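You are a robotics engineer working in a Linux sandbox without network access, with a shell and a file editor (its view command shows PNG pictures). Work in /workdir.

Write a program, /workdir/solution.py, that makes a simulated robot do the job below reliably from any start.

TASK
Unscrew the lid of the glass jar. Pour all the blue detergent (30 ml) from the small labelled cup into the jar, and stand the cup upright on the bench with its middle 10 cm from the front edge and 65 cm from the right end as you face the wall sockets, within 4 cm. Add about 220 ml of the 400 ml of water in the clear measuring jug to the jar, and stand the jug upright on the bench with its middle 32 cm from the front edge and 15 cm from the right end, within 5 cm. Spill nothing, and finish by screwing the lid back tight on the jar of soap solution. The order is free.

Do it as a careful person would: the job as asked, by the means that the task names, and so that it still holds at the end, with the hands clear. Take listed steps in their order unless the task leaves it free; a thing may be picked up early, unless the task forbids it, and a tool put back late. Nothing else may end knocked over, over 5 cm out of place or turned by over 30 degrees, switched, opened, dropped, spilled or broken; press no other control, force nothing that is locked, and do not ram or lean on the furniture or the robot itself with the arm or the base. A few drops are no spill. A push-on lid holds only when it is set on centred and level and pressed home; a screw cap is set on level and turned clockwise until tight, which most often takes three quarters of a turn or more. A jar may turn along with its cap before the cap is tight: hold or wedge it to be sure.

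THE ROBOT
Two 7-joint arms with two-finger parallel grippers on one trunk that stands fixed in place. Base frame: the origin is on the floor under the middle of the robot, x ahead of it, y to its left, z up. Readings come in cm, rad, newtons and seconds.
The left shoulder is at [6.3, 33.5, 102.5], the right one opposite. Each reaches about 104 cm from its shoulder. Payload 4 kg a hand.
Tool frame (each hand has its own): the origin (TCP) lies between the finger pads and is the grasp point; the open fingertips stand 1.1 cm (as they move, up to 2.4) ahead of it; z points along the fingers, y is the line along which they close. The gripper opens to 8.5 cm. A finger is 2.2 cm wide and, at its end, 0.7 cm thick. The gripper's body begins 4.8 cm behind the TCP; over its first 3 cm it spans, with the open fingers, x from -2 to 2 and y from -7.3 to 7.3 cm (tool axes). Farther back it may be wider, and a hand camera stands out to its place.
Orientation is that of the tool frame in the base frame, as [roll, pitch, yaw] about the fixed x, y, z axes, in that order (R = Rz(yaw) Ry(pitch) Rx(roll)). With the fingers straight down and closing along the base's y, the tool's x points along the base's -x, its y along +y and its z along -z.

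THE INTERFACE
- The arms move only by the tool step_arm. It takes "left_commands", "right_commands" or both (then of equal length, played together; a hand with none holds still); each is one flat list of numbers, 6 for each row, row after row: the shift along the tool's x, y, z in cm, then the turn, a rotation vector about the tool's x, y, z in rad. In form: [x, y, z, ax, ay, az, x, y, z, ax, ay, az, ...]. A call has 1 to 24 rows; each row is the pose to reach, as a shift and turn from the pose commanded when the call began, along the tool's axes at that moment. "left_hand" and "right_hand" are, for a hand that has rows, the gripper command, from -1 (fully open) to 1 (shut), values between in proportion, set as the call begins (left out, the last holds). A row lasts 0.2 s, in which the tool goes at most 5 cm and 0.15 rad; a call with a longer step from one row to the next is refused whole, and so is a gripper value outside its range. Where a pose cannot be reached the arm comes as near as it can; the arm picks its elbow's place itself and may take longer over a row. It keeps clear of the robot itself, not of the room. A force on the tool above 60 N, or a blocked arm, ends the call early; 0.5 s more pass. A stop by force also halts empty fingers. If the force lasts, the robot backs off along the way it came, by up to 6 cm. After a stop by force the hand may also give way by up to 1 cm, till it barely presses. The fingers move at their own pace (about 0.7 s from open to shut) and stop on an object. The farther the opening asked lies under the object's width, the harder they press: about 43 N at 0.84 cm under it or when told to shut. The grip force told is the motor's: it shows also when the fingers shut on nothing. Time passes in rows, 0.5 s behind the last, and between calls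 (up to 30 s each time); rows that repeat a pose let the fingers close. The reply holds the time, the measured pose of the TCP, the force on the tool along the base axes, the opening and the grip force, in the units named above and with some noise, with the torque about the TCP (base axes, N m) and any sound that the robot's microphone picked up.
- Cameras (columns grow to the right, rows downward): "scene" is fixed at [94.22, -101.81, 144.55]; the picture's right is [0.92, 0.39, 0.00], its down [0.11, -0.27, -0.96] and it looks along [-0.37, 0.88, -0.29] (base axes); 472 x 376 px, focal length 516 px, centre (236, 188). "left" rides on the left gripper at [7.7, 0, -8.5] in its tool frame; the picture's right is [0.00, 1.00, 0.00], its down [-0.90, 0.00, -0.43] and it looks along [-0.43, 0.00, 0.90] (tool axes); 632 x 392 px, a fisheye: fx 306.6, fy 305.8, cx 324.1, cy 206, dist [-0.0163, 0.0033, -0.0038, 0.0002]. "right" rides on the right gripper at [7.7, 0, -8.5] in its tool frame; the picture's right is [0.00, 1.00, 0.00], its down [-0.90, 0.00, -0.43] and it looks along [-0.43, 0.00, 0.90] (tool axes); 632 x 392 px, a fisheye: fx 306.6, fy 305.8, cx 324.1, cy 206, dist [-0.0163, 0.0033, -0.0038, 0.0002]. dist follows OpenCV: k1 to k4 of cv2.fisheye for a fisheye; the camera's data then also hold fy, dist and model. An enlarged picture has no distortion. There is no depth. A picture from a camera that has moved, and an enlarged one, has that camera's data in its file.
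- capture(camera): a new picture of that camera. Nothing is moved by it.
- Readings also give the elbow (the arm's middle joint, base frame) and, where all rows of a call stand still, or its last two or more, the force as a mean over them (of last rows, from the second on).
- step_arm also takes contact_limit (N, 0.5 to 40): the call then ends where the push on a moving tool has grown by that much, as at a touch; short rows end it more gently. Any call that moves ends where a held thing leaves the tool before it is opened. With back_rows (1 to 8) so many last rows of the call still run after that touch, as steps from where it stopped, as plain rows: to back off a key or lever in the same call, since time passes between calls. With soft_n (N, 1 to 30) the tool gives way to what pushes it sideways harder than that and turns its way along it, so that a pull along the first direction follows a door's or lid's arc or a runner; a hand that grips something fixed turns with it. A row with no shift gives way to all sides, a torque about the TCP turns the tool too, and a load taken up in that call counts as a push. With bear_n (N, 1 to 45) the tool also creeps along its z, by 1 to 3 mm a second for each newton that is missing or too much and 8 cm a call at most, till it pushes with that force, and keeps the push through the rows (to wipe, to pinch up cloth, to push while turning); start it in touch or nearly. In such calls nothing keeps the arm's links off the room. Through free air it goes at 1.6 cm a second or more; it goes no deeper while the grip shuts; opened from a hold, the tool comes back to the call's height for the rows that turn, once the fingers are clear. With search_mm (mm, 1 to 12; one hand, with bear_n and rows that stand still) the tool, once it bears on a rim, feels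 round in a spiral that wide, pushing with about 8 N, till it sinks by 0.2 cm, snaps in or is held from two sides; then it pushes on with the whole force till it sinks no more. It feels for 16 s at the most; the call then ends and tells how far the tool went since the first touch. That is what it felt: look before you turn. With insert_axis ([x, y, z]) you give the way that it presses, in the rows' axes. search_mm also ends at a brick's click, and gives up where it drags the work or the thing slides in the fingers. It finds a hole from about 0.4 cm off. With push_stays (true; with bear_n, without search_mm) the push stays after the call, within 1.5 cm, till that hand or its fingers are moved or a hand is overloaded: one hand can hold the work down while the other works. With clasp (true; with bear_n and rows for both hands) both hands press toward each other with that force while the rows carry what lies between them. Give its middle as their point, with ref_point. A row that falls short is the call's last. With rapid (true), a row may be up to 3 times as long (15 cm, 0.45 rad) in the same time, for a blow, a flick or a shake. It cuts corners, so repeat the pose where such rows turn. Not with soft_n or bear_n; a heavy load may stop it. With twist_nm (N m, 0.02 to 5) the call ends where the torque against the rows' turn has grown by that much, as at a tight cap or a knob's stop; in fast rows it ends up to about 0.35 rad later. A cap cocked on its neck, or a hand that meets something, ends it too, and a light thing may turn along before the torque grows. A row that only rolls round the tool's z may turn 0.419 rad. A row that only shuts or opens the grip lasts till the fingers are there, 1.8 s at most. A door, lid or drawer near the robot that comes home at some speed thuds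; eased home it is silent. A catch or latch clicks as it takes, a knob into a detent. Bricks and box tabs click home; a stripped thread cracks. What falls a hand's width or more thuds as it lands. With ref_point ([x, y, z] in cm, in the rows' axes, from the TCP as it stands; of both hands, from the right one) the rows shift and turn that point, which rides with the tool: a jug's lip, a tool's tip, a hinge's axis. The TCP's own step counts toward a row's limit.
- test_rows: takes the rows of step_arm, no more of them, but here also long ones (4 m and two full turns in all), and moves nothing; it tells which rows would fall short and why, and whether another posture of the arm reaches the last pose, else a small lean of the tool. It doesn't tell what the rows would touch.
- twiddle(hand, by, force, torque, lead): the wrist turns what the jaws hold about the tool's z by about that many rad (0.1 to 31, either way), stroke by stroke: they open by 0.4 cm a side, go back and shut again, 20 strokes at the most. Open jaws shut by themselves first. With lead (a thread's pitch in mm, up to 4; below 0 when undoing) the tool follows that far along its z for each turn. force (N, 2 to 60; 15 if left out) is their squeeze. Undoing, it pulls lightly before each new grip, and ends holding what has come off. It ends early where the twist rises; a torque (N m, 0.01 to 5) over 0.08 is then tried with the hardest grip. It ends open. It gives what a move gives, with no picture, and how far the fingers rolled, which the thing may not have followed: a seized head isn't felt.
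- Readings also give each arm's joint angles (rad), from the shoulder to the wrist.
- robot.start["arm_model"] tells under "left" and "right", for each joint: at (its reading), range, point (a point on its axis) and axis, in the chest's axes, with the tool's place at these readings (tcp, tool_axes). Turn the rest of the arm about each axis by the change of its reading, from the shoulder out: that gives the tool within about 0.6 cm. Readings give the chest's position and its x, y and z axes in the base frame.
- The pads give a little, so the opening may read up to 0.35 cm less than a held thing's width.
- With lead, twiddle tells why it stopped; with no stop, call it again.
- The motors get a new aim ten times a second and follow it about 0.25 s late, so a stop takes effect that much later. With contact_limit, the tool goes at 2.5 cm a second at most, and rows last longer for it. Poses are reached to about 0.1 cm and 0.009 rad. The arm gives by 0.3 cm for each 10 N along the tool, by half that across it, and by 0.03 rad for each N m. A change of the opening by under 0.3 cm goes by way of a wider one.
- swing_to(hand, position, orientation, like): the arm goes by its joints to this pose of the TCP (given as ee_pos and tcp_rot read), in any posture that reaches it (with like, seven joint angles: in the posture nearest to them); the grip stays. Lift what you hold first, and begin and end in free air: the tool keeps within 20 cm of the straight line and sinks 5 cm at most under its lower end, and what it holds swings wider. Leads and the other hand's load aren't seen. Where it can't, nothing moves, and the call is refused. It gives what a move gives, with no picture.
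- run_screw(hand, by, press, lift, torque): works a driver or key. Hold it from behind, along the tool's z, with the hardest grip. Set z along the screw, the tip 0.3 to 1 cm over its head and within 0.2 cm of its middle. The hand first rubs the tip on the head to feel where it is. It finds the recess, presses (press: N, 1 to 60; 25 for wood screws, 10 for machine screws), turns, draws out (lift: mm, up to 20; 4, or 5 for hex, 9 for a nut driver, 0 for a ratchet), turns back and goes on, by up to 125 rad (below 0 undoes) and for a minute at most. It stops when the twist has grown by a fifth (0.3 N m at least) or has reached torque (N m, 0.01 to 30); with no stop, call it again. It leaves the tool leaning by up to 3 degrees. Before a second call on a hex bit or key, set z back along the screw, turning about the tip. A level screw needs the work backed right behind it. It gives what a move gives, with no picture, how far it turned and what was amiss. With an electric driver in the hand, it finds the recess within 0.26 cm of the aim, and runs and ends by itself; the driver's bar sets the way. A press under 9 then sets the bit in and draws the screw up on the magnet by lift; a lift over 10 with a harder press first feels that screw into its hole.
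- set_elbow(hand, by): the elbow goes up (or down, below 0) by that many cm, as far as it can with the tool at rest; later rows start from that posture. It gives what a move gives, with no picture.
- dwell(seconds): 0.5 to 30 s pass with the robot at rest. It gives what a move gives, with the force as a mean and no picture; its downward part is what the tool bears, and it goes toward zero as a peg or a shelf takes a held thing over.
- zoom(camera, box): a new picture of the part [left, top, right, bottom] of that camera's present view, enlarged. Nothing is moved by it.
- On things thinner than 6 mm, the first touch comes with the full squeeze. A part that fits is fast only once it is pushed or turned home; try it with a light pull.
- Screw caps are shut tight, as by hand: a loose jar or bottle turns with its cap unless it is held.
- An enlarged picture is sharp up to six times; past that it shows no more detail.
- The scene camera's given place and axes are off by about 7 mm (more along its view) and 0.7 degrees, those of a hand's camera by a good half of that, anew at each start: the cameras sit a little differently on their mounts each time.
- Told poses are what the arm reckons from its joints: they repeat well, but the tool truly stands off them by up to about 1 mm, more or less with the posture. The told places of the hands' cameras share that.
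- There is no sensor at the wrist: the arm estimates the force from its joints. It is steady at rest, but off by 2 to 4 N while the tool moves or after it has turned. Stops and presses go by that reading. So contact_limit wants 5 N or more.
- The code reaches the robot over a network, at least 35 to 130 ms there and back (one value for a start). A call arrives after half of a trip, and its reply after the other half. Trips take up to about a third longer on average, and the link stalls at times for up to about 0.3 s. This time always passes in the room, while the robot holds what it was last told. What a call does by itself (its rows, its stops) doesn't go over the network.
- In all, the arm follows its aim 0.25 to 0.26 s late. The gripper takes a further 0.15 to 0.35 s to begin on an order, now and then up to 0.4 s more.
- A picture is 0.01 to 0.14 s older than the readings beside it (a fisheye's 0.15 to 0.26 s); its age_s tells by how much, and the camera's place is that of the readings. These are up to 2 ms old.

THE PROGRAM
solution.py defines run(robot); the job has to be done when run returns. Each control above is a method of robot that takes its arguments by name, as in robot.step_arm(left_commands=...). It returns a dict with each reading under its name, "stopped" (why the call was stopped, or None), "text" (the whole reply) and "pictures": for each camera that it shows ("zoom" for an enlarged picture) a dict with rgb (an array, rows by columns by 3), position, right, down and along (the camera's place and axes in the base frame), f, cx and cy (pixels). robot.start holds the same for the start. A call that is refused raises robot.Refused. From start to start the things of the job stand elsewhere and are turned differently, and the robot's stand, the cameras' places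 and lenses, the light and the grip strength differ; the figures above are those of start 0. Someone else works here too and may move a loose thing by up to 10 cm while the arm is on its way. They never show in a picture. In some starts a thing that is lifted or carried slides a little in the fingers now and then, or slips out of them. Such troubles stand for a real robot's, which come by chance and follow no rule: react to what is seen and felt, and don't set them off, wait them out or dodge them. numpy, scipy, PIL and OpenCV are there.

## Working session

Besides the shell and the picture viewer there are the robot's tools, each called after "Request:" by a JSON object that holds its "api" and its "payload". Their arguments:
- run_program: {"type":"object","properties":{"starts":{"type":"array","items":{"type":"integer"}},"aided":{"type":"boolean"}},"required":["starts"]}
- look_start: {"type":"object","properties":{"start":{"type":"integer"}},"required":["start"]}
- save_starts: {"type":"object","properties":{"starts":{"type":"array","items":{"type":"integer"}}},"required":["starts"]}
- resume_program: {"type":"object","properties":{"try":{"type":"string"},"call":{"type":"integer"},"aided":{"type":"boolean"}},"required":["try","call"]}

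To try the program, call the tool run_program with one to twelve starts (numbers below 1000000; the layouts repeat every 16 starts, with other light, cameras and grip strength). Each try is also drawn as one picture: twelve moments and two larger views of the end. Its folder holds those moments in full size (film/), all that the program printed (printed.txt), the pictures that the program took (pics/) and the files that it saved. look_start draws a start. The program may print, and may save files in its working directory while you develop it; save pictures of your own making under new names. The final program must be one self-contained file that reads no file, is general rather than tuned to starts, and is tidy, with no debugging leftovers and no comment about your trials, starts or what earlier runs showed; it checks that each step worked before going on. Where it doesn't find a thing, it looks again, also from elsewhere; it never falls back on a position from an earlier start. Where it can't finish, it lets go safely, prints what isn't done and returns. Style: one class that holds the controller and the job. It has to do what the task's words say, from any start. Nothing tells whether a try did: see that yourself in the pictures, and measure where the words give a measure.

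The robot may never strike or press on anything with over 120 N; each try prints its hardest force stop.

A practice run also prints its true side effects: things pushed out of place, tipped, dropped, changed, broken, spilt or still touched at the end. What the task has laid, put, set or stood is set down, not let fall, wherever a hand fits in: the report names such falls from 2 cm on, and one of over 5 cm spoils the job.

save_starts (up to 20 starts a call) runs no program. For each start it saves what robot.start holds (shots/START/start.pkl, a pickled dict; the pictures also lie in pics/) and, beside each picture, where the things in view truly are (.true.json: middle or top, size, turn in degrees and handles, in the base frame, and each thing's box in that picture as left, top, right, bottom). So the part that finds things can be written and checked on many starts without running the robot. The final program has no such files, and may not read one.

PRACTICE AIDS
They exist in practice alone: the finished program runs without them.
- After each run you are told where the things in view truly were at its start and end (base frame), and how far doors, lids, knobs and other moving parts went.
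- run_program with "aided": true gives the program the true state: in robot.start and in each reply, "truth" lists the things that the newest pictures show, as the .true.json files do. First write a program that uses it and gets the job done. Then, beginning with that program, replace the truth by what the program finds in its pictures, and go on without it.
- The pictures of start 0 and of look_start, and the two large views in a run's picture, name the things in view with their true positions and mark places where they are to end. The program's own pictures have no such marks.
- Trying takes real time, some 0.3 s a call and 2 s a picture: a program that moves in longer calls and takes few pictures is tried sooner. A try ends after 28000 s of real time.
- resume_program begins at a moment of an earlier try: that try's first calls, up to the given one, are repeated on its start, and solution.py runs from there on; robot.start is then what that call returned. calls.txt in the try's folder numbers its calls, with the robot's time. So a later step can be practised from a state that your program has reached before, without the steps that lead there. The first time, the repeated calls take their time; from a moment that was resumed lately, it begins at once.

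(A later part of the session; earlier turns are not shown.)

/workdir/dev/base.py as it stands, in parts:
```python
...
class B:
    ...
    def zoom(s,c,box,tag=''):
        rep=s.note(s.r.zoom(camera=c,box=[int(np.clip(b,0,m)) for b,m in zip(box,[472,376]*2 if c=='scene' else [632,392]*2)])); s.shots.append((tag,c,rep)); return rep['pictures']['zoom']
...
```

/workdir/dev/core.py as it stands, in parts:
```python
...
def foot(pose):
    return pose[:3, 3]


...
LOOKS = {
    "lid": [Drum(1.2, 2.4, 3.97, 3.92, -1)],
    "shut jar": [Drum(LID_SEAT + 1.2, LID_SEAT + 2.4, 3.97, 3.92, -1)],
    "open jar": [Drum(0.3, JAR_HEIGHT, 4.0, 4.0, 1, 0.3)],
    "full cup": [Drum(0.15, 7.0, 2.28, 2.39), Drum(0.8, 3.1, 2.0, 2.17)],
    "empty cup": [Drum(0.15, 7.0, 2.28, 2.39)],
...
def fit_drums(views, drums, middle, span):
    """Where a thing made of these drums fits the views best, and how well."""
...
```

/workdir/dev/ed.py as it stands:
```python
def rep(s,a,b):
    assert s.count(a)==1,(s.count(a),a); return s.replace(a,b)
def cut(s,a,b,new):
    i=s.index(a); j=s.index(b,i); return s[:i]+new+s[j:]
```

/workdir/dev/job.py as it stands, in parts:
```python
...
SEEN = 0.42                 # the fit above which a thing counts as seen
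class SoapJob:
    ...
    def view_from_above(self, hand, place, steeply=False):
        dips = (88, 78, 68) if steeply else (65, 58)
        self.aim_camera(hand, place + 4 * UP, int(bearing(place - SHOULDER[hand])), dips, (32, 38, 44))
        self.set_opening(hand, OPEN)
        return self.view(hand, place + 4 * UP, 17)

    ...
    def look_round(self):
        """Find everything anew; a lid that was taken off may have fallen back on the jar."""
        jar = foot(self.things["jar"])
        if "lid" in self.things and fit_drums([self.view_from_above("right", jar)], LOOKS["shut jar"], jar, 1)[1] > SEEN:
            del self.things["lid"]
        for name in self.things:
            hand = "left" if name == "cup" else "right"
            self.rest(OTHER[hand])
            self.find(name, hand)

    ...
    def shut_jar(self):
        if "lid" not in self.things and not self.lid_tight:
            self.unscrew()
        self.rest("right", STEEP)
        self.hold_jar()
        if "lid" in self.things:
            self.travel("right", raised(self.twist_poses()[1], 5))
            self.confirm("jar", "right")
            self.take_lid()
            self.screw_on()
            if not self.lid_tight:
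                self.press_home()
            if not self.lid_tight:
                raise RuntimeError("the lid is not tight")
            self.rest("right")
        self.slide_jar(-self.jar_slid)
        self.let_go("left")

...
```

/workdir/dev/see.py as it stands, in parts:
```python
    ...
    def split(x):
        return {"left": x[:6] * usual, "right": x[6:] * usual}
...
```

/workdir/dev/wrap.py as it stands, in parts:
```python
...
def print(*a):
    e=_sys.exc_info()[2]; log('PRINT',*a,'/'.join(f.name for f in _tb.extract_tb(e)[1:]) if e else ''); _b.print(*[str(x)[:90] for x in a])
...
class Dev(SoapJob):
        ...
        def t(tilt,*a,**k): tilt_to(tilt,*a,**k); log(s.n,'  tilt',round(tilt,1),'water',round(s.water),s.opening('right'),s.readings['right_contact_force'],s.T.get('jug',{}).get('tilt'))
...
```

```bash
cd /workdir/dev; cat core.py job.py > /tmp/sol.py; awk 'length>120{print FILENAME":"FNR": "length": "$0}' core.py job.py; python3 -m pyflakes /tmp/sol.py 2>&1 | head; python3 - <<'E'
import re,ast
s=open('/tmp/sol.py').read(); t=ast.parse(s)
names=[n.name for n in ast.walk(t) if isinstance(n,ast.FunctionDef)]+[x.id for n in t.body if isinstance(n,ast.Assign) for x in ast.walk(n.targets[0]) if isinstance(x,ast.Name)]
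print([n for n in names if len(re.findall(r'\b'+n+r'\b',s))<2])
E
```

```text
job.py:312: 121:         if "lid" in self.things and fit_drums([self.view_from_above("right", jar)], LOOKS["shut jar"], jar, 1)[1] > SEEN:
python3.13: No module named pyflakes
['__init__']
```

```bash
cd /workdir/dev; python3 - <<'E'
from ed import *
s=open('job.py').read()
s=rep(s,'''        jar = foot(self.things["jar"])
        if "lid" in self.things and fit_drums([self.view_from_above("right", jar)], LOOKS["shut jar"], jar, 1)[1] > SEEN:
            del self.things["lid"]
''','''        if "lid" in self.things:
            jar = foot(self.things["jar"])
            if fit_drums([self.view_from_above("right", jar)], LOOKS["shut jar"], jar, 1)[1] > SEEN:
                del self.things["lid"]
''')
open('job.py','w').write(s)
E
cat core.py job.py > ../solution.py; cd ..; python3 -c "import solution"; cp solution.py dev/final_a.py
```

```text
(no output)
```

Request:
{"api": "run_program", "payload": {"starts": [1008,2017,3026,4035,5044,6053,7062,8071]}}

```text
start 1008: the program ran to its end; ended at 459 s after 312 calls; force stops 0; side effects: none; picture: runs/035_start1008/film.png
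truly, at the start (base frame, cm): coin jar middle [58.1, -1.2, 94.2], turned -48.0 degrees; detergent cup middle [58.0, 19.7, 93.5], turned -85.0 degrees; measuring jug middle [51.7, -18.7, 97.2], turned -166.0 degrees; lid middle [58.1, -1.2, 98.7], turned -48.0 degrees; spray bottle trigger middle [68.3, 24.5, 112.5], turned to -0.0 degrees (shut 0.0, open 20.0); spray bottle middle [72.0, 24.5, 103.5], turned 0.0 degrees
truly, at the end (base frame, cm): coin jar middle [58.2, -1.0, 94.2], turned -47.0 degrees; detergent cup middle [54.8, 32.1, 93.5], turned -84.0 degrees; measuring jug middle [77.0, -19.4, 97.2], turned -79.0 degrees; spray bottle trigger middle [68.3, 24.5, 112.5], turned to -0.0 degrees (shut 0.0, open 20.0); spray bottle middle [72.0, 24.5, 103.5], turned 0.0 degrees; test stand speed knob middle [71.2, 36.5, 93.9], turned to 0.0 degrees (shut 0.0, open 270.0); test flywheel middle [80.0, 44.0, 100.0], turned to -0.0 degrees (shut 0.0, open 360.0); sponge middle [57.1, 55.0, 91.6]; motor test stand middle [80.0, 44.0, 94.2], turned -90.0 degrees; lid middle [58.2, -1.0, 98.7], turned 31.0 degrees; bath lid middle [80.0, 8.0, 105.0], turned -90.0 degrees
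truly, parts that move: spray bottle trigger turns from 0 (shut) to 20 (open) degrees: -0 at the start, -0 to -0 on the way, -0 at the end; test stand speed knob turns from 0 (shut) to 270 (open) degrees: 0 at the start, 0 to 0 on the way, 0 at the end; bath start key slides from 0 (shut) to 3 (open) mm: -0 at the start, -0 to -0 on the way, -0 at the end; test stand run key slides from 0 (shut) to 3 (open) mm: -0 at the start, -0 to -0 on the way, -0 at the end; test flywheel turns from 0 (shut) to 360 (open) degrees: -0 at the start, -0 to -0 on the way, -0 at the end; right side bench drawer slides from 0 (shut) to 415 (open) mm: 0 at the start, 0 to 0 on the way, 0 at the end; kitchen scale tare button slides from 0 (shut) to 2 (open) mm: -0 at the start, -0 to -0 on the way, -0 at the end
Done, with 215 ml of water in the jar.

start 2017: the program ran to its end; ended at 545 s after 370 calls; force stops 0; side effects: none; picture: runs/035_start2017/film.png
truly, at the start (base frame, cm): coin jar middle [61.2, -15.4, 94.2], turned 0.0 degrees; detergent cup middle [61.9, 8.1, 93.5], turned -169.0 degrees; measuring jug middle [62.5, -35.5, 97.2], turned 170.0 degrees; lid middle [61.2, -15.4, 98.7], turned 0.0 degrees; spray bottle trigger middle [73.3, 14.5, 112.5], turned to -0.0 degrees (shut 0.0, open 20.0)
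truly, at the end (base frame, cm): coin jar middle [61.2, -15.4, 94.2], turned 0.0 degrees; detergent cup middle [60.3, 21.9, 93.5], turned -174.0 degrees; measuring jug middle [82.2, -29.5, 97.2], turned -80.0 degrees; spray bottle trigger middle [73.3, 14.5, 112.5], turned to -0.0 degrees (shut 0.0, open 20.0); lid middle [61.2, -15.4, 98.7], turned -9.0 degrees; sponge middle [62.1, 45.0, 91.6]; test stand run key middle [76.7, 33.1, 94.3], slid to -0.0 (shut 0.0, open 0.3); test stand speed knob middle [76.2, 26.5, 93.9], turned to 0.0 degrees (shut 0.0, open 270.0); test flywheel middle [85.0, 34.0, 100.0], turned to -0.0 degrees (shut 0.0, open 360.0); kitchen scale tare button middle [58.4, 60.5, 91.9], slid to -0.0 (shut 0.0, open 0.2); spray bottle middle [77.0, 14.5, 103.5], turned 0.0 degrees; motor test stand middle [85.0, 34.0, 94.2], turned -90.0 degrees; kitchen scale middle [67.0, 66.0, 90.9], turned -90.0 degrees
truly, parts that move: spray bottle trigger turns from 0 (shut) to 20 (open) degrees: -0 at the start, -0 to -0 on the way, -0 at the end; test stand speed knob turns from 0 (shut) to 270 (open) degrees: 0 at the start, 0 to 0 on the way, 0 at the end; test stand run key slides from 0 (shut) to 3 (open) mm: -0 at the start, -0 to -0 on the way, -0 at the end; bath start key slides from 0 (shut) to 3 (open) mm: -0 at the start, -0 to -0 on the way, -0 at the end; test flywheel turns from 0 (shut) to 360 (open) degrees: -0 at the start, -0 to -0 on the way, -0 at the end; right side bench drawer slides from 0 (shut) to 415 (open) mm: 0 at the start, 0 to 0 on the way, 0 at the end; kitchen scale tare button slides from 0 (shut) to 2 (open) mm: -0 at the start, -0 to -0 on the way, -0 at the end
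Setback: the right hand did not arrive: stopped in row 4 (right hand): the held thing left the tool; the commanded pose is now the measured one
Done, with 217 ml of water in the jar.

start 3026: the program ran to its end; ended at 492 s after 310 calls; force stops 0; side effects: none; picture: runs/035_start3026/film.png
truly, at the start (base frame, cm): coin jar middle [66.8, -5.6, 94.2], turned -146.0 degrees; detergent cup middle [66.3, 12.9, 93.5], turned 176.0 degrees; measuring jug middle [64.3, -24.6, 97.2], turned -27.0 degrees; lid middle [66.8, -5.6, 98.7], turned -146.0 degrees; spray bottle trigger middle [78.3, 14.5, 112.5], turned to -0.0 degrees (shut 0.0, open 20.0)
truly, at the end (base frame, cm): coin jar middle [66.9, -5.5, 94.2], turned -146.0 degrees; detergent cup middle [65.0, 22.2, 93.5], turned 161.0 degrees; measuring jug middle [87.4, -29.1, 97.2], turned -80.0 degrees; sponge middle [67.1, 45.0, 91.6]; spray bottle trigger middle [78.3, 14.5, 112.5], turned to -0.0 degrees (shut 0.0, open 20.0); test stand run key middle [81.7, 33.1, 94.3], slid to -0.0 (shut 0.0, open 0.3); kitchen scale tare button middle [63.4, 60.5, 91.9], slid to -0.0 (shut 0.0, open 0.2); test stand speed knob middle [81.2, 26.5, 93.9], turned to 0.0 degrees (shut 0.0, open 270.0); lid middle [66.9, -5.6, 98.7], turned -149.0 degrees; spray bottle middle [82.0, 14.5, 103.5], turned 0.0 degrees; test flywheel middle [90.0, 34.0, 100.0], turned to -0.0 degrees (shut 0.0, open 360.0)
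truly, parts that move: spray bottle trigger turns from 0 (shut) to 20 (open) degrees: -0 at the start, -0 to -0 on the way, -0 at the end; test stand speed knob turns from 0 (shut) to 270 (open) degrees: 0 at the start, 0 to 0 on the way, 0 at the end; test stand run key slides from 0 (shut) to 3 (open) mm: -0 at the start, -0 to -0 on the way, -0 at the end; bath start key slides from 0 (shut) to 3 (open) mm: -0 at the start, -0 to -0 on the way, -0 at the end; test flywheel turns from 0 (shut) to 360 (open) degrees: -0 at the start, -0 to -0 on the way, -0 at the end; right side bench drawer slides from 0 (shut) to 415 (open) mm: 0 at the start, 0 to 0 on the way, 0 at the end; kitchen scale tare button slides from 0 (shut) to 2 (open) mm: -0 at the start, -0 to -0 on the way, -0 at the end
Done, with 215 ml of water in the jar.

start 4035: the program ran to its end; ended at 455 s after 307 calls; force stops 0; side effects: none; picture: runs/035_start4035/film.png
truly, at the start (base frame, cm): coin jar middle [62.1, -7.0, 94.2], turned -90.0 degrees; detergent cup middle [61.8, 13.1, 93.5], turned 47.0 degrees; measuring jug middle [58.4, -26.1, 97.2], turned -75.0 degrees; lid middle [62.1, -7.0, 98.7], turned -90.0 degrees; spray bottle trigger middle [73.3, 14.5, 112.5], turned to -0.0 degrees (shut 0.0, open 20.0)
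truly, at the end (base frame, cm): coin jar middle [62.1, -7.1, 94.2], turned -91.0 degrees; detergent cup middle [60.1, 22.0, 93.5], turned 51.0 degrees; measuring jug middle [82.4, -29.3, 97.2], turned -79.0 degrees; spray bottle trigger middle [73.3, 14.5, 112.5], turned to -0.0 degrees (shut 0.0, open 20.0); sponge middle [62.1, 45.0, 91.6]; test stand run key middle [76.7, 33.1, 94.3], slid to -0.0 (shut 0.0, open 0.3); test stand speed knob middle [76.2, 26.5, 93.9], turned to 0.0 degrees (shut 0.0, open 270.0); lid middle [62.1, -7.1, 98.7], turned 4.0 degrees; test flywheel middle [85.0, 34.0, 100.0], turned to -0.0 degrees (shut 0.0, open 360.0); kitchen scale tare button middle [58.4, 60.5, 91.9], slid to -0.0 (shut 0.0, open 0.2); spray bottle middle [77.0, 14.5, 103.5], turned 0.0 degrees; motor test stand middle [85.0, 34.0, 94.2], turned -90.0 degrees; kitchen scale middle [67.0, 66.0, 90.9], turned -90.0 degrees
truly, parts that move: spray bottle trigger turns from 0 (shut) to 20 (open) degrees: -0 at the start, -0 to -0 on the way, -0 at the end; test stand speed knob turns from 0 (shut) to 270 (open) degrees: 0 at the start, 0 to 0 on the way, 0 at the end; test stand run key slides from 0 (shut) to 3 (open) mm: -0 at the start, -0 to -0 on the way, -0 at the end; bath start key slides from 0 (shut) to 3 (open) mm: -0 at the start, -0 to -0 on the way, -0 at the end; test flywheel turns from 0 (shut) to 360 (open) degrees: -0 at the start, -0 to -0 on the way, -0 at the end; right side bench drawer slides from 0 (shut) to 415 (open) mm: 0 at the start, 0 to 0 on the way, 0 at the end; kitchen scale tare button slides from 0 (shut) to 2 (open) mm: -0 at the start, -0 to -0 on the way, -0 at the end
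Done, with 214 ml of water in the jar.

start 5044: the program ran to its end; ended at 499 s after 308 calls; force stops 0; side effects: none; picture: runs/035_start5044/film.png
truly, at the start (base frame, cm): coin jar middle [64.1, -13.1, 94.2], turned 64.0 degrees; detergent cup middle [64.4, 10.1, 93.5], turned 63.0 degrees; measuring jug middle [62.7, -36.2, 97.2], turned -27.0 degrees; spray bottle trigger middle [73.3, 14.5, 112.5], turned to -0.0 degrees (shut 0.0, open 20.0); lid middle [64.1, -13.1, 98.7], turned 64.0 degrees
truly, at the end (base frame, cm): coin jar middle [64.1, -13.0, 94.2], turned 65.0 degrees; detergent cup middle [60.0, 22.1, 93.5], turned 53.0 degrees; measuring jug middle [82.0, -29.4, 97.2], turned -81.0 degrees; sponge middle [62.1, 45.0, 91.6]; lid middle [64.1, -13.0, 98.7], turned 35.0 degrees; test stand run key middle [76.7, 33.1, 94.3], slid to -0.0 (shut 0.0, open 0.3); test stand speed knob middle [76.2, 26.5, 93.9], turned to 0.0 degrees (shut 0.0, open 270.0); test flywheel middle [85.0, 34.0, 100.0], turned to -0.0 degrees (shut 0.0, open 360.0); kitchen scale tare button middle [58.4, 60.5, 91.9], slid to -0.0 (shut 0.0, open 0.2); spray bottle middle [77.0, 14.5, 103.5], turned 0.0 degrees; motor test stand middle [85.0, 34.0, 94.2], turned -90.0 degrees; kitchen scale middle [67.0, 66.0, 90.9], turned -90.0 degrees
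truly, parts that move: spray bottle trigger turns from 0 (shut) to 20 (open) degrees: -0 at the start, -0 to -0 on the way, -0 at the end; test stand speed knob turns from 0 (shut) to 270 (open) degrees: 0 at the start, 0 to 0 on the way, 0 at the end; bath start key slides from 0 (shut) to 3 (open) mm: -0 at the start, -0 to -0 on the way, -0 at the end; test flywheel turns from 0 (shut) to 360 (open) degrees: -0 at the start, -0 to -0 on the way, -0 at the end; test stand run key slides from 0 (shut) to 3 (open) mm: -0 at the start, -0 to -0 on the way, -0 at the end; right side bench drawer slides from 0 (shut) to 415 (open) mm: 0 at the start, 0 to 0 on the way, 0 at the end; kitchen scale tare button slides from 0 (shut) to 2 (open) mm: -0 at the start, -0 to -0 on the way, -0 at the end
Done, with 214 ml of water in the jar.

start 6053: the program ran to its end; ended at 466 s after 313 calls; force stops 0; side effects: none; picture: runs/035_start6053/film.png
truly, at the start (base frame, cm): coin jar middle [65.2, -2.1, 94.2], turned 11.0 degrees; detergent cup middle [66.4, 23.7, 93.5], turned -80.0 degrees; measuring jug middle [67.1, -18.4, 97.2], turned -98.0 degrees; lid middle [65.2, -2.1, 98.7], turned 11.0 degrees
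truly, at the end (base frame, cm): coin jar middle [65.2, -2.3, 94.2], turned 9.0 degrees; detergent cup middle [65.3, 31.6, 93.5], turned -90.0 degrees; measuring jug middle [87.4, -19.5, 97.2], turned -80.0 degrees; spray bottle trigger middle [78.3, 24.5, 112.5], turned to -0.0 degrees (shut 0.0, open 20.0); sponge middle [67.1, 55.0, 91.6]; spray bottle middle [82.0, 24.5, 103.5], turned 0.0 degrees; test stand speed knob middle [81.2, 36.5, 93.9], turned to 0.0 degrees (shut 0.0, open 270.0); lid middle [65.2, -2.3, 98.7], turned 88.0 degrees; test flywheel middle [90.0, 44.0, 100.0], turned to -0.0 degrees (shut 0.0, open 360.0)
truly, parts that move: spray bottle trigger turns from 0 (shut) to 20 (open) degrees: -0 at the start, -0 to -0 on the way, -0 at the end; test stand speed knob turns from 0 (shut) to 270 (open) degrees: 0 at the start, 0 to 0 on the way, 0 at the end; bath start key slides from 0 (shut) to 3 (open) mm: -0 at the start, -0 to -0 on the way, -0 at the end; test stand run key slides from 0 (shut) to 3 (open) mm: -0 at the start, -0 to -0 on the way, -0 at the end; test flywheel turns from 0 (shut) to 360 (open) degrees: -0 at the start, -0 to -0 on the way, -0 at the end; right side bench drawer slides from 0 (shut) to 415 (open) mm: 0 at the start, 0 to 0 on the way, 0 at the end; kitchen scale tare button slides from 0 (shut) to 2 (open) mm: -0 at the start, -0 to -0 on the way, -0 at the end
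Done, with 216 ml of water in the jar.

start 7062: the program ran to its end; ended at 464 s after 314 calls; force stops 0; side effects: none; picture: runs/035_start7062/film.png
truly, at the start (base frame, cm): coin jar middle [62.1, 3.0, 94.2], turned -90.0 degrees; detergent cup middle [59.1, 19.5, 93.5], turned 54.0 degrees; measuring jug middle [65.7, -14.0, 97.2], turned -113.0 degrees; lid middle [62.1, 3.0, 98.7], turned -90.0 degrees; spray bottle trigger middle [73.3, 24.5, 112.5], turned to -0.0 degrees (shut 0.0, open 20.0)
truly, at the end (base frame, cm): coin jar middle [61.9, 2.9, 94.2], turned -89.0 degrees; detergent cup middle [60.0, 31.8, 93.5], turned 53.0 degrees; measuring jug middle [82.3, -19.6, 97.2], turned -79.0 degrees; spray bottle trigger middle [73.3, 24.5, 112.5], turned to -0.0 degrees (shut 0.0, open 20.0); spray bottle middle [77.0, 24.5, 103.5], turned 0.0 degrees; test stand speed knob middle [76.2, 36.5, 93.9], turned to 0.0 degrees (shut 0.0, open 270.0); sponge middle [62.1, 55.0, 91.6]; test stand run key middle [76.7, 43.1, 94.3], slid to -0.0 (shut 0.0, open 0.3); test flywheel middle [85.0, 44.0, 100.0], turned to -0.0 degrees (shut 0.0, open 360.0); lid middle [61.9, 2.9, 98.7], turned -76.0 degrees; motor test stand middle [85.0, 44.0, 94.2], turned -90.0 degrees
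truly, parts that move: spray bottle trigger turns from 0 (shut) to 20 (open) degrees: -0 at the start, -0 to -0 on the way, -0 at the end; test stand speed knob turns from 0 (shut) to 270 (open) degrees: 0 at the start, 0 to 0 on the way, 0 at the end; test stand run key slides from 0 (shut) to 3 (open) mm: -0 at the start, -0 to -0 on the way, -0 at the end; bath start key slides from 0 (shut) to 3 (open) mm: -0 at the start, -0 to -0 on the way, -0 at the end; test flywheel turns from 0 (shut) to 360 (open) degrees: -0 at the start, -0 to -0 on the way, -0 at the end; right side bench drawer slides from 0 (shut) to 415 (open) mm: 0 at the start, 0 to 0 on the way, 0 at the end; kitchen scale tare button slides from 0 (shut) to 2 (open) mm: -0 at the start, -0 to -0 on the way, -0 at the end
Done, with 218 ml of water in the jar.

start 8071: the program ran to its end; ended at 460 s after 308 calls; force stops 0; side effects: none; picture: runs/035_start8071/film.png
truly, at the start (base frame, cm): coin jar middle [69.4, -3.2, 94.2], turned 100.0 degrees; detergent cup middle [66.2, 18.9, 93.5], turned -137.0 degrees; measuring jug middle [64.8, -18.1, 97.2], turned -88.0 degrees; lid middle [69.4, -3.2, 98.7], turned 100.0 degrees
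truly, at the end (base frame, cm): coin jar middle [69.4, -3.3, 94.2], turned 101.0 degrees; detergent cup middle [65.1, 26.8, 93.5], turned -151.0 degrees; measuring jug middle [87.5, -24.3, 97.2], turned -86.0 degrees; spray bottle trigger middle [78.3, 19.5, 112.5], turned to -0.0 degrees (shut 0.0, open 20.0); sponge middle [67.1, 50.0, 91.6]; test stand run key middle [81.7, 38.1, 94.3], slid to -0.0 (shut 0.0, open 0.3); test stand speed knob middle [81.2, 31.5, 93.9], turned to 0.0 degrees (shut 0.0, open 270.0); spray bottle middle [82.0, 19.5, 103.5], turned 0.0 degrees; test flywheel middle [90.0, 39.0, 100.0], turned to -0.0 degrees (shut 0.0, open 360.0); kitchen scale tare button middle [63.4, 65.5, 91.9], slid to -0.0 (shut 0.0, open 0.2); lid middle [69.4, -3.3, 98.7], turned 118.0 degrees
truly, parts that move: spray bottle trigger turns from 0 (shut) to 20 (open) degrees: -0 at the start, -0 to -0 on the way, -0 at the end; test stand speed knob turns from 0 (shut) to 270 (open) degrees: 0 at the start, 0 to 0 on the way, 0 at the end; test stand run key slides from 0 (shut) to 3 (open) mm: -0 at the start, -0 to -0 on the way, -0 at the end; test flywheel turns from 0 (shut) to 360 (open) degrees: -0 at the start, -0 to -0 on the way, -0 at the end; bath start key slides from 0 (shut) to 3 (open) mm: -0 at the start, -0 to -0 on the way, -0 at the end; right side bench drawer slides from 0 (shut) to 415 (open) mm: 0 at the start, 0 to 0 on the way, 0 at the end; kitchen scale tare button slides from 0 (shut) to 2 (open) mm: -0 at the start, -0 to -0 on the way, -0 at the end
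Done, with 219 ml of water in the jar.
```

View /workdir/runs/035_start2017/film.png

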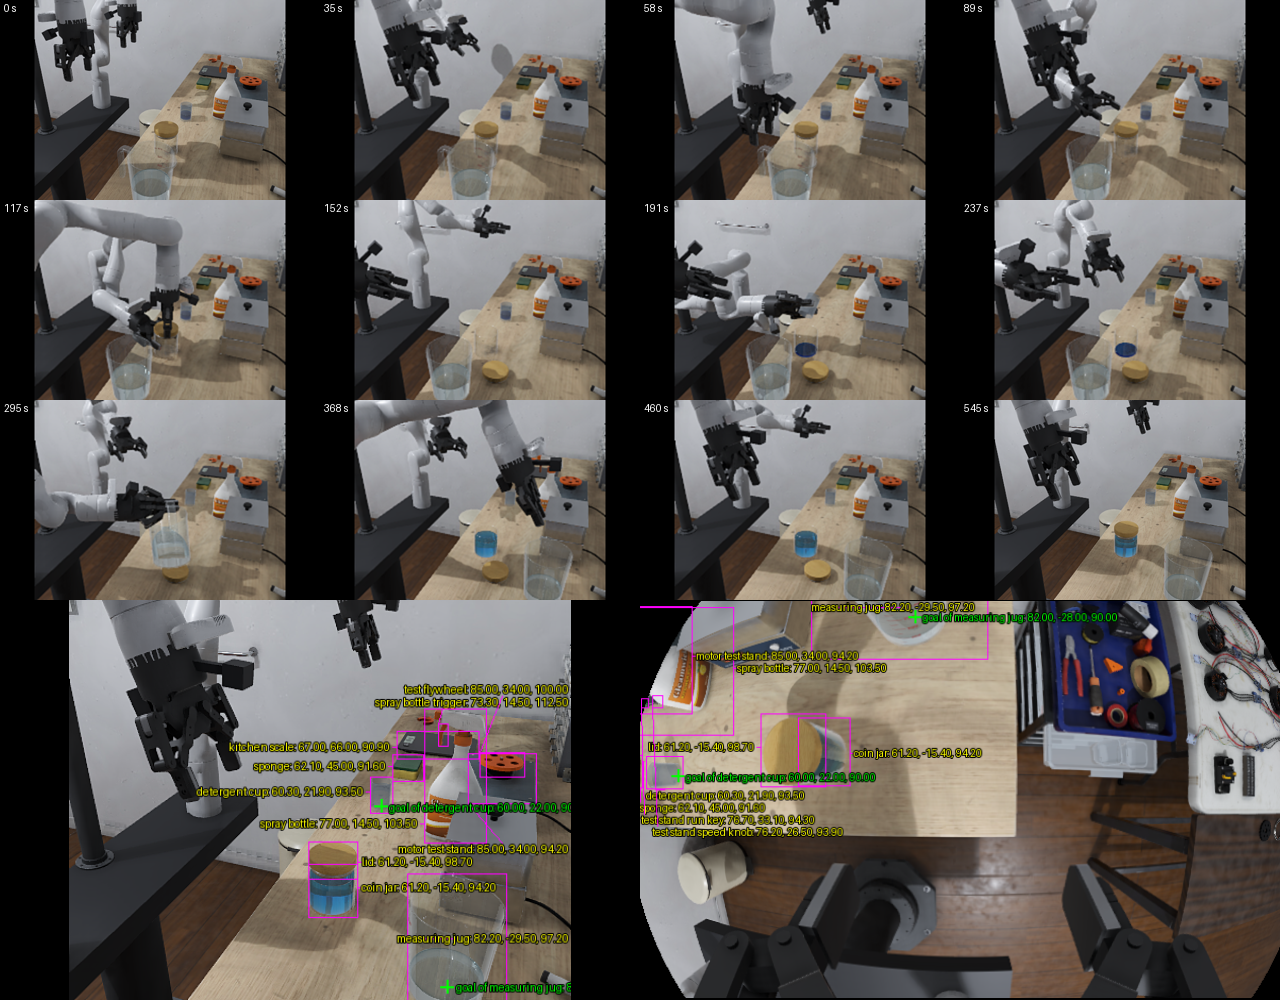

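```bash
cd /workdir; ls runs/035_start2017; ls runs/035_start2017/pics | grep png | wc -l;  ls runs/035_start2017/pics | grep png | tr '\n' ' ' | cut -c1-1500; echo; head -3 runs/035_start2017/calls.txt; for r in 2017 1008; do awk '{printf "%s", ($4=="zoom"?"Z":$4=="swing_to"?"S":$4=="dwell"?"d":$4=="test_rows"?"t":".")} END{print ""}' runs/035_start$r/calls.txt; done
```

```text
calls.txt
film
film.png
pics
printed.txt
solution.py
64
000_left.png 000_right.png 000_scene.png 003_zoom.png 004_zoom.png 008_zoom.png 009_zoom.png 013_zoom.png 014_zoom.png 017_zoom.png 018_zoom.png 027_zoom.png 036_zoom.png 040_zoom.png 053_zoom.png 066_zoom.png 077_zoom.png 080_zoom.png 087_zoom.png 096_zoom.png 104_zoom.png 110_zoom.png 123_zoom.png 132_zoom.png 136_zoom.png 141_zoom.png 149_zoom.png 151_zoom.png 161_zoom.png 165_zoom.png 169_zoom.png 183_zoom.png 191_zoom.png 196_zoom.png 199_zoom.png 206_zoom.png 217_zoom.png 220_zoom.png 232_zoom.png 240_zoom.png 243_zoom.png 249_zoom.png 252_zoom.png 257_zoom.png 261_zoom.png 278_zoom.png 287_zoom.png 290_zoom.png 297_zoom.png 304_zoom.png 320_zoom.png 329_zoom.png 335_zoom.png 339_zoom.png 343_zoom.png 353_zoom.png 356_zoom.png 362_zoom.png 370_zoom.png 375_zoom.png 380_zoom.png 400_zoom.png 407_zoom.png 411_zoom.png 

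1 2.1 s step_arm
2 3.2 s dwell
3 3.2 s zoom
.dZZ.dZZ.dZZ.dZZt.St.dZt.St.dZt.dZt.ttt.t..dZ......t..dZt..St..dZ.dZ..t.dZt.t..dZ.....dZt..dZ.....t.t.dZt..t..dZ.dZ...dZtttt.dZdZt..d.ddZddZt.dZ...t..St..dZt.St.dZt.ddZddZ.St.dZt..S.t..dZ.dZ......tt.dZt...ddZddZ..ddZddZ..ddZddZ.t....t..St..dZt.t.t..dZ.dZ..t.dZt.t..dZ.....t...t.t.dZt..St.dZt.t.dZt.dZt.dZt..St..dZ.dZ..t.dZt.t..dZ...dZt..dZ.......t...t..St.dZt.t.dZt.dZt.
.dZZ.dZZ.dZZ.dZZt.St.dZt.St.dZt.dZt.tttttttttt.t..dZ......t..dZt..St..dZ.dZ..t.dZt.t..dZ.....dZt.dZ.....t.t.dZt..t..dZ.dZ...dZtt.dZdZt..d.ddZddZt.dZ...t..St..dZt.St.dZt.ddZddZ.St.dZt..S.t..dZ.dZ......tt.dZt...ddZddZ..ddZddZ..ddZddZ.t....t..t..dZt.t.St..dZ.dZ..t.dZt.t..dZ...dZt..dZ.......t...t..St.dZt.t.dZt.dZt.
```

Request:
{"api": "run_program", "payload": {"starts": [9080,10089,11098,12107,13116,14125,15134,16143]}}

```text
start 9080: the program ran to its end; ended at 459 s after 312 calls; force stops 0; side effects: none; picture: runs/036_start9080/film.png
truly, at the start (base frame, cm): coin jar middle [61.5, 0.0, 94.2], turned -123.0 degrees; detergent cup middle [59.5, 16.9, 93.5], turned -99.0 degrees; measuring jug middle [58.9, -20.1, 97.2], turned 31.0 degrees; lid middle [61.5, 0.0, 98.7], turned -123.0 degrees; spray bottle trigger middle [73.3, 19.5, 112.5], turned to -0.0 degrees (shut 0.0, open 20.0)
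truly, at the end (base frame, cm): coin jar middle [61.5, 0.0, 94.2], turned -123.0 degrees; detergent cup middle [60.2, 27.2, 93.5], turned -100.0 degrees; measuring jug middle [82.4, -24.2, 97.2], turned -80.0 degrees; spray bottle trigger middle [73.3, 19.5, 112.5], turned to -0.0 degrees (shut 0.0, open 20.0); sponge middle [62.1, 50.0, 91.6]; test stand run key middle [76.7, 38.1, 94.3], slid to -0.0 (shut 0.0, open 0.3); test stand speed knob middle [76.2, 31.5, 93.9], turned to 0.0 degrees (shut 0.0, open 270.0); spray bottle middle [77.0, 19.5, 103.5], turned 0.0 degrees; test flywheel middle [85.0, 39.0, 100.0], turned to -0.0 degrees (shut 0.0, open 360.0); kitchen scale tare button middle [58.4, 65.5, 91.9], slid to -0.0 (shut 0.0, open 0.2); motor test stand middle [85.0, 39.0, 94.2], turned -90.0 degrees; lid middle [61.5, 0.0, 98.7], turned -117.0 degrees
truly, parts that move: spray bottle trigger turns from 0 (shut) to 20 (open) degrees: -0 at the start, -0 to -0 on the way, -0 at the end; test stand speed knob turns from 0 (shut) to 270 (open) degrees: 0 at the start, 0 to 0 on the way, 0 at the end; test stand run key slides from 0 (shut) to 3 (open) mm: -0 at the start, -0 to -0 on the way, -0 at the end; bath start key slides from 0 (shut) to 3 (open) mm: -0 at the start, -0 to -0 on the way, -0 at the end; test flywheel turns from 0 (shut) to 360 (open) degrees: -0 at the start, -0 to -0 on the way, -0 at the end; right side bench drawer slides from 0 (shut) to 415 (open) mm: 0 at the start, 0 to 0 on the way, 0 at the end; kitchen scale tare button slides from 0 (shut) to 2 (open) mm: -0 at the start, -0 to -0 on the way, -0 at the end
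Done, with 217 ml of water in the jar.

start 10089: the program ran to its end; ended at 463 s after 307 calls; force stops 0; side effects: none; picture: runs/036_start10089/film.png
truly, at the start (base frame, cm): coin jar middle [61.7, -12.5, 94.2], turned -63.0 degrees; detergent cup middle [63.7, 9.0, 93.5], turned -35.0 degrees; measuring jug middle [63.1, -36.2, 97.2], turned -172.0 degrees; lid middle [61.7, -12.5, 98.7], turned -63.0 degrees; spray bottle trigger middle [73.3, 14.5, 112.5], turned to -0.0 degrees (shut 0.0, open 20.0)
truly, at the end (base frame, cm): coin jar middle [61.7, -12.4, 94.2], turned -63.0 degrees; detergent cup middle [60.0, 22.1, 93.5], turned -48.0 degrees; measuring jug middle [82.0, -29.1, 97.2], turned -82.0 degrees; spray bottle trigger middle [73.3, 14.5, 112.5], turned to -0.0 degrees (shut 0.0, open 20.0); sponge middle [62.1, 45.0, 91.6]; lid middle [61.7, -12.4, 98.7], turned 36.0 degrees; test stand run key middle [76.7, 33.1, 94.3], slid to -0.0 (shut 0.0, open 0.3); test stand speed knob middle [76.2, 26.5, 93.9], turned to 0.0 degrees (shut 0.0, open 270.0); test flywheel middle [85.0, 34.0, 100.0], turned to -0.0 degrees (shut 0.0, open 360.0); kitchen scale tare button middle [58.4, 60.5, 91.9], slid to -0.0 (shut 0.0, open 0.2); spray bottle middle [77.0, 14.5, 103.5], turned 0.0 degrees; motor test stand middle [85.0, 34.0, 94.2], turned -90.0 degrees; kitchen scale middle [67.0, 66.0, 90.9], turned -90.0 degrees
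truly, parts that move: spray bottle trigger turns from 0 (shut) to 20 (open) degrees: -0 at the start, -0 to -0 on the way, -0 at the end; test stand speed knob turns from 0 (shut) to 270 (open) degrees: 0 at the start, 0 to 0 on the way, 0 at the end; test stand run key slides from 0 (shut) to 3 (open) mm: -0 at the start, -0 to -0 on the way, -0 at the end; bath start key slides from 0 (shut) to 3 (open) mm: -0 at the start, -0 to -0 on the way, -0 at the end; test flywheel turns from 0 (shut) to 360 (open) degrees: -0 at the start, -0 to -0 on the way, -0 at the end; right side bench drawer slides from 0 (shut) to 415 (open) mm: 0 at the start, 0 to 0 on the way, 0 at the end; kitchen scale tare button slides from 0 (shut) to 2 (open) mm: -0 at the start, -0 to -0 on the way, -0 at the end
Done, with 217 ml of water in the jar.

start 11098: the program ran to its end; ended at 464 s after 312 calls; force stops 0; side effects: none; picture: runs/036_start11098/film.png
truly, at the start (base frame, cm): coin jar middle [62.8, 6.0, 94.2], turned -134.0 degrees; detergent cup middle [61.0, 21.2, 93.5], turned 141.0 degrees; measuring jug middle [62.4, -27.4, 97.2], turned 177.0 degrees; lid middle [62.8, 6.0, 98.7], turned -134.0 degrees; spray bottle trigger middle [73.3, 24.5, 112.5], turned to -0.0 degrees (shut 0.0, open 20.0)
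truly, at the end (base frame, cm): coin jar middle [62.8, 6.1, 94.2], turned -134.0 degrees; detergent cup middle [59.9, 32.5, 93.5], turned 131.0 degrees; measuring jug middle [82.2, -18.9, 97.2], turned -79.0 degrees; spray bottle trigger middle [73.3, 24.5, 112.5], turned to -0.0 degrees (shut 0.0, open 20.0); spray bottle middle [77.0, 24.5, 103.5], turned 0.0 degrees; test stand speed knob middle [76.2, 36.5, 93.9], turned to 0.0 degrees (shut 0.0, open 270.0); sponge middle [62.1, 55.0, 91.6]; test stand run key middle [76.7, 43.1, 94.3], slid to -0.0 (shut 0.0, open 0.3); lid middle [62.8, 6.1, 98.7], turned -114.0 degrees; test flywheel middle [85.0, 44.0, 100.0], turned to -0.0 degrees (shut 0.0, open 360.0); motor test stand middle [85.0, 44.0, 94.2], turned -90.0 degrees
truly, parts that move: spray bottle trigger turns from 0 (shut) to 20 (open) degrees: -0 at the start, -0 to -0 on the way, -0 at the end; test stand speed knob turns from 0 (shut) to 270 (open) degrees: 0 at the start, 0 to 0 on the way, 0 at the end; test stand run key slides from 0 (shut) to 3 (open) mm: -0 at the start, -0 to -0 on the way, -0 at the end; bath start key slides from 0 (shut) to 3 (open) mm: -0 at the start, -0 to -0 on the way, -0 at the end; test flywheel turns from 0 (shut) to 360 (open) degrees: -0 at the start, -0 to -0 on the way, -0 at the end; right side bench drawer slides from 0 (shut) to 415 (open) mm: 0 at the start, 0 to 0 on the way, 0 at the end; kitchen scale tare button slides from 0 (shut) to 2 (open) mm: -0 at the start, -0 to -0 on the way, -0 at the end
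Done, with 219 ml of water in the jar.

start 12107: the program ran to its end; ended at 468 s after 305 calls; force stops 0; side effects: none; picture: runs/036_start12107/film.png
truly, at the start (base frame, cm): coin jar middle [58.0, -4.3, 94.2], turned 158.0 degrees; detergent cup middle [59.7, 12.9, 93.5], turned 56.0 degrees; measuring jug middle [55.4, -31.2, 97.2], turned 127.0 degrees; lid middle [58.0, -4.3, 98.7], turned 158.0 degrees; spray bottle trigger middle [68.3, 14.5, 112.5], turned to -0.0 degrees (shut 0.0, open 20.0); spray bottle middle [72.0, 14.5, 103.5], turned 0.0 degrees
truly, at the end (base frame, cm): coin jar middle [58.2, -4.1, 94.2], turned 158.0 degrees; detergent cup middle [54.9, 22.6, 93.5], turned -4.0 degrees; measuring jug middle [77.1, -29.0, 97.2], turned -80.0 degrees; spray bottle trigger middle [68.3, 14.5, 112.5], turned to -0.0 degrees (shut 0.0, open 20.0); sponge middle [57.1, 45.0, 91.6]; test stand run key middle [71.7, 33.1, 94.3], slid to -0.0 (shut 0.0, open 0.3); test stand speed knob middle [71.2, 26.5, 93.9], turned to 0.0 degrees (shut 0.0, open 270.0); test flywheel middle [80.0, 34.0, 100.0], turned to -0.0 degrees (shut 0.0, open 360.0); spray bottle middle [72.0, 14.5, 103.5], turned 0.0 degrees; kitchen scale tare button middle [53.4, 60.5, 91.9], slid to -0.0 (shut 0.0, open 0.2); motor test stand middle [80.0, 34.0, 94.2], turned -90.0 degrees; lid middle [58.2, -4.1, 98.7], turned 172.0 degrees; kitchen scale middle [62.0, 66.0, 90.9], turned -90.0 degrees; bath start key middle [73.2, -7.5, 94.6], slid to -0.0 (shut 0.0, open 0.3)
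truly, parts that move: spray bottle trigger turns from 0 (shut) to 20 (open) degrees: -0 at the start, -0 to -0 on the way, -0 at the end; test stand speed knob turns from 0 (shut) to 270 (open) degrees: 0 at the start, 0 to 0 on the way, 0 at the end; test stand run key slides from 0 (shut) to 3 (open) mm: -0 at the start, -0 to -0 on the way, -0 at the end; bath start key slides from 0 (shut) to 3 (open) mm: -0 at the start, -0 to -0 on the way, -0 at the end; test flywheel turns from 0 (shut) to 360 (open) degrees: -0 at the start, -0 to -0 on the way, -0 at the end; right side bench drawer slides from 0 (shut) to 415 (open) mm: 0 at the start, 0 to 0 on the way, 0 at the end; kitchen scale tare button slides from 0 (shut) to 2 (open) mm: -0 at the start, -0 to -0 on the way, -0 at the end
Done, with 216 ml of water in the jar.

start 13116: the program ran to its end; ended at 466 s after 322 calls; force stops 0; side effects: none; picture: runs/036_start13116/film.png
truly, at the start (base frame, cm): coin jar middle [58.8, -1.1, 94.2], turned -169.0 degrees; detergent cup middle [56.0, 16.8, 93.5], turned 93.0 degrees; measuring jug middle [60.6, -22.9, 97.2], turned -161.0 degrees; lid middle [58.8, -1.1, 98.7], turned -169.0 degrees; spray bottle trigger middle [68.3, 19.5, 112.5], turned to -0.0 degrees (shut 0.0, open 20.0); spray bottle middle [72.0, 19.5, 103.5], turned 0.0 degrees
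truly, at the end (base frame, cm): coin jar middle [58.8, -1.2, 94.2], turned -170.0 degrees; detergent cup middle [54.7, 27.3, 93.5], turned 93.0 degrees; measuring jug middle [76.6, -24.0, 97.2], turned -82.0 degrees; spray bottle trigger middle [68.3, 19.5, 112.5], turned to -0.0 degrees (shut 0.0, open 20.0); test stand run key middle [71.7, 38.1, 94.3], slid to -0.0 (shut 0.0, open 0.3); sponge middle [57.1, 50.0, 91.6]; test stand speed knob middle [71.2, 31.5, 93.9], turned to 0.0 degrees (shut 0.0, open 270.0); spray bottle middle [72.0, 19.5, 103.5], turned 0.0 degrees; test flywheel middle [80.0, 39.0, 100.0], turned to -0.0 degrees (shut 0.0, open 360.0); motor test stand middle [80.0, 39.0, 94.2], turned -90.0 degrees; kitchen scale tare button middle [53.4, 65.5, 91.9], slid to -0.0 (shut 0.0, open 0.2); lid middle [58.8, -1.2, 98.7], turned -155.0 degrees
truly, parts that move: spray bottle trigger turns from 0 (shut) to 20 (open) degrees: -0 at the start, -0 to -0 on the way, -0 at the end; test stand speed knob turns from 0 (shut) to 270 (open) degrees: 0 at the start, 0 to 0 on the way, 0 at the end; test stand run key slides from 0 (shut) to 3 (open) mm: -0 at the start, -0 to -0 on the way, -0 at the end; bath start key slides from 0 (shut) to 3 (open) mm: -0 at the start, -0 to -0 on the way, -0 at the end; test flywheel turns from 0 (shut) to 360 (open) degrees: -0 at the start, -0 to -0 on the way, -0 at the end; right side bench drawer slides from 0 (shut) to 415 (open) mm: 0 at the start, 0 to 0 on the way, 0 at the end; kitchen scale tare button slides from 0 (shut) to 2 (open) mm: -0 at the start, -0 to -0 on the way, -0 at the end
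Done, with 218 ml of water in the jar.

start 14125: the program ran to its end; ended at 552 s after 373 calls; force stops 0; side effects: none; picture: runs/036_start14125/film.png
truly, at the start (base frame, cm): coin jar middle [55.5, -4.0, 94.2], turned 146.0 degrees; detergent cup middle [58.3, 23.2, 93.5], turned 79.0 degrees; measuring jug middle [60.3, -22.3, 97.2], turned -67.0 degrees; lid middle [55.5, -4.0, 98.7], turned 146.0 degrees; spray bottle trigger middle [68.3, 24.5, 112.5], turned to -0.0 degrees (shut 0.0, open 20.0); spray bottle middle [72.0, 24.5, 103.5], turned 0.0 degrees
truly, at the end (base frame, cm): coin jar middle [55.5, -4.0, 94.2], turned 146.0 degrees; detergent cup middle [55.1, 32.6, 93.5], turned 79.0 degrees; measuring jug middle [77.3, -18.9, 97.2], turned -82.0 degrees; spray bottle trigger middle [68.3, 24.5, 112.5], turned to -0.0 degrees (shut 0.0, open 20.0); spray bottle middle [72.0, 24.5, 103.5], turned 0.0 degrees; test stand speed knob middle [71.2, 36.5, 93.9], turned to 0.0 degrees (shut 0.0, open 270.0); sponge middle [57.1, 55.0, 91.6]; motor test stand middle [80.0, 44.0, 94.2], turned -90.0 degrees; lid middle [55.5, -4.0, 98.7], turned 145.0 degrees; bath lid middle [80.0, 8.0, 105.0], turned -90.0 degrees
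truly, parts that move: spray bottle trigger turns from 0 (shut) to 20 (open) degrees: -0 at the start, -0 to -0 on the way, -0 at the end; test stand speed knob turns from 0 (shut) to 270 (open) degrees: 0 at the start, 0 to 0 on the way, 0 at the end; bath start key slides from 0 (shut) to 3 (open) mm: -0 at the start, -0 to -0 on the way, -0 at the end; test stand run key slides from 0 (shut) to 3 (open) mm: -0 at the start, -0 to -0 on the way, -0 at the end; test flywheel turns from 0 (shut) to 360 (open) degrees: -0 at the start, -0 to -0 on the way, -0 at the end; right side bench drawer slides from 0 (shut) to 415 (open) mm: 0 at the start, 0 to 0 on the way, 0 at the end; kitchen scale tare button slides from 0 (shut) to 2 (open) mm: -0 at the start, -0 to -0 on the way, -0 at the end
Setback: the cup has slid too far down in the left hand
Done, with 219 ml of water in the jar.

start 15134: the program ran to its end; ended at 493 s after 311 calls; force stops 0; side effects: none; picture: runs/036_start15134/film.png
truly, at the start (base frame, cm): coin jar middle [57.1, -13.9, 94.2], turned -99.0 degrees; detergent cup middle [58.4, 9.0, 93.5], turned 96.0 degrees; measuring jug middle [56.3, -35.1, 97.2], turned -79.0 degrees; spray bottle trigger middle [68.3, 14.5, 112.5], turned to -0.0 degrees (shut 0.0, open 20.0); lid middle [57.1, -13.9, 98.7], turned -99.0 degrees; spray bottle middle [72.0, 14.5, 103.5], turned 0.0 degrees
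truly, at the end (base frame, cm): coin jar middle [56.9, -14.0, 94.2], turned -98.0 degrees; detergent cup middle [54.8, 21.9, 93.5], turned 96.0 degrees; measuring jug middle [77.0, -29.4, 97.2], turned -78.0 degrees; spray bottle trigger middle [68.3, 14.5, 112.5], turned to -0.0 degrees (shut 0.0, open 20.0); sponge middle [57.1, 45.0, 91.6]; lid middle [57.1, -14.0, 98.7], turned -117.0 degrees; test stand run key middle [71.7, 33.1, 94.3], slid to -0.0 (shut 0.0, open 0.3); test stand speed knob middle [71.2, 26.5, 93.9], turned to 0.0 degrees (shut 0.0, open 270.0); test flywheel middle [80.0, 34.0, 100.0], turned to -0.0 degrees (shut 0.0, open 360.0); spray bottle middle [72.0, 14.5, 103.5], turned 0.0 degrees; kitchen scale tare button middle [53.4, 60.5, 91.9], slid to -0.0 (shut 0.0, open 0.2); motor test stand middle [80.0, 34.0, 94.2], turned -90.0 degrees; kitchen scale middle [62.0, 66.0, 90.9], turned -90.0 degrees; bath start key middle [73.2, -7.5, 94.6], slid to -0.0 (shut 0.0, open 0.3)
truly, parts that move: spray bottle trigger turns from 0 (shut) to 20 (open) degrees: -0 at the start, -0 to -0 on the way, -0 at the end; test stand speed knob turns from 0 (shut) to 270 (open) degrees: 0 at the start, 0 to 0 on the way, 0 at the end; test stand run key slides from 0 (shut) to 3 (open) mm: -0 at the start, -0 to -0 on the way, -0 at the end; bath start key slides from 0 (shut) to 3 (open) mm: -0 at the start, -0 to -0 on the way, -0 at the end; test flywheel turns from 0 (shut) to 360 (open) degrees: -0 at the start, -0 to -0 on the way, -0 at the end; right side bench drawer slides from 0 (shut) to 415 (open) mm: 0 at the start, 0 to 0 on the way, 0 at the end; kitchen scale tare button slides from 0 (shut) to 2 (open) mm: -0 at the start, -0 to -0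 on the way, -0 at the end
Done, with 213 ml of water in the jar.

start 16143: the program ran to its end; ended at 477 s after 315 calls; force stops 0; side effects: none; picture: runs/036_start16143/film.png
truly, at the start (base frame, cm): coin jar middle [67.0, -5.5, 94.2], turned 50.0 degrees; detergent cup middle [67.8, 18.0, 93.5], turned 150.0 degrees; measuring jug middle [63.9, -26.8, 97.2], turned -173.0 degrees; lid middle [67.0, -5.5, 98.7], turned 50.0 degrees; spray bottle trigger middle [78.3, 19.5, 112.5], turned to -0.0 degrees (shut 0.0, open 20.0)
truly, at the end (base frame, cm): coin jar middle [67.0, -5.5, 94.2], turned 50.0 degrees; detergent cup middle [64.7, 26.7, 93.5], turned 139.0 degrees; measuring jug middle [86.8, -24.7, 97.2], turned -79.0 degrees; spray bottle trigger middle [78.3, 19.5, 112.5], turned to -0.0 degrees (shut 0.0, open 20.0); sponge middle [67.1, 50.0, 91.6]; test stand run key middle [81.7, 38.1, 94.3], slid to -0.0 (shut 0.0, open 0.3); test stand speed knob middle [81.2, 31.5, 93.9], turned to 0.0 degrees (shut 0.0, open 270.0); spray bottle middle [82.0, 19.5, 103.5], turned 0.0 degrees; lid middle [67.0, -5.5, 98.7], turned 20.0 degrees; test flywheel middle [90.0, 39.0, 100.0], turned to -0.0 degrees (shut 0.0, open 360.0); kitchen scale tare button middle [63.4, 65.5, 91.9], slid to -0.0 (shut 0.0, open 0.2)
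truly, parts that move: spray bottle trigger turns from 0 (shut) to 20 (open) degrees: -0 at the start, -0 to -0 on the way, -0 at the end; test stand speed knob turns from 0 (shut) to 270 (open) degrees: 0 at the start, 0 to 0 on the way, 0 at the end; test flywheel turns from 0 (shut) to 360 (open) degrees: -0 at the start, -0 to -0 on the way, -0 at the end; bath start key slides from 0 (shut) to 3 (open) mm: -0 at the start, -0 to -0 on the way, -0 at the end; test stand run key slides from 0 (shut) to 3 (open) mm: -0 at the start, -0 to -0 on the way, -0 at the end; right side bench drawer slides from 0 (shut) to 415 (open) mm: 0 at the start, 0 to 0 on the way, 0 at the end; kitchen scale tare button slides from 0 (shut) to 2 (open) mm: -0 at the start, -0 to -0 on the way, -0 at the end
Done, with 217 ml of water in the jar.
```

```bash
cd /workdir; ls runs/036_start9080/film; python3 - <<'E'
import glob,cv2,numpy as np
ds=sorted(glob.glob('runs/03[56]_*'),key=lambda d:int(d.split('start')[1]))
T=[]
for d in ds:
    z=sorted(glob.glob(d+'/pics/*zoom.png'))
    t=[]
    for f in (z[-3],z[-1]):
        im=cv2.imread(f); h,w=im.shape[:2]; r=int(min(h,w)*0.22)
        t.append(cv2.resize(im[h//2-r:h//2+r,w//2-r:w//2+r],(180,180),interpolation=cv2.INTER_AREA))
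    t=np.hstack(t); cv2.putText(t,d.split('start')[1],(4,16),0,0.5,(0,0,255),1); T.append(t)
cv2.imwrite('dev/ends.png',np.vstack([np.hstack(T[i:i+4]) for i in range(0,16,4)]))
E
```

```text
00_0s.png
01_34s.png
02_59s.png
03_75s.png
04_102s.png
05_132s.png
06_164s.png
07_204s.png
08_256s.png
09_301s.png
10_374s.png
11_459s.png
```

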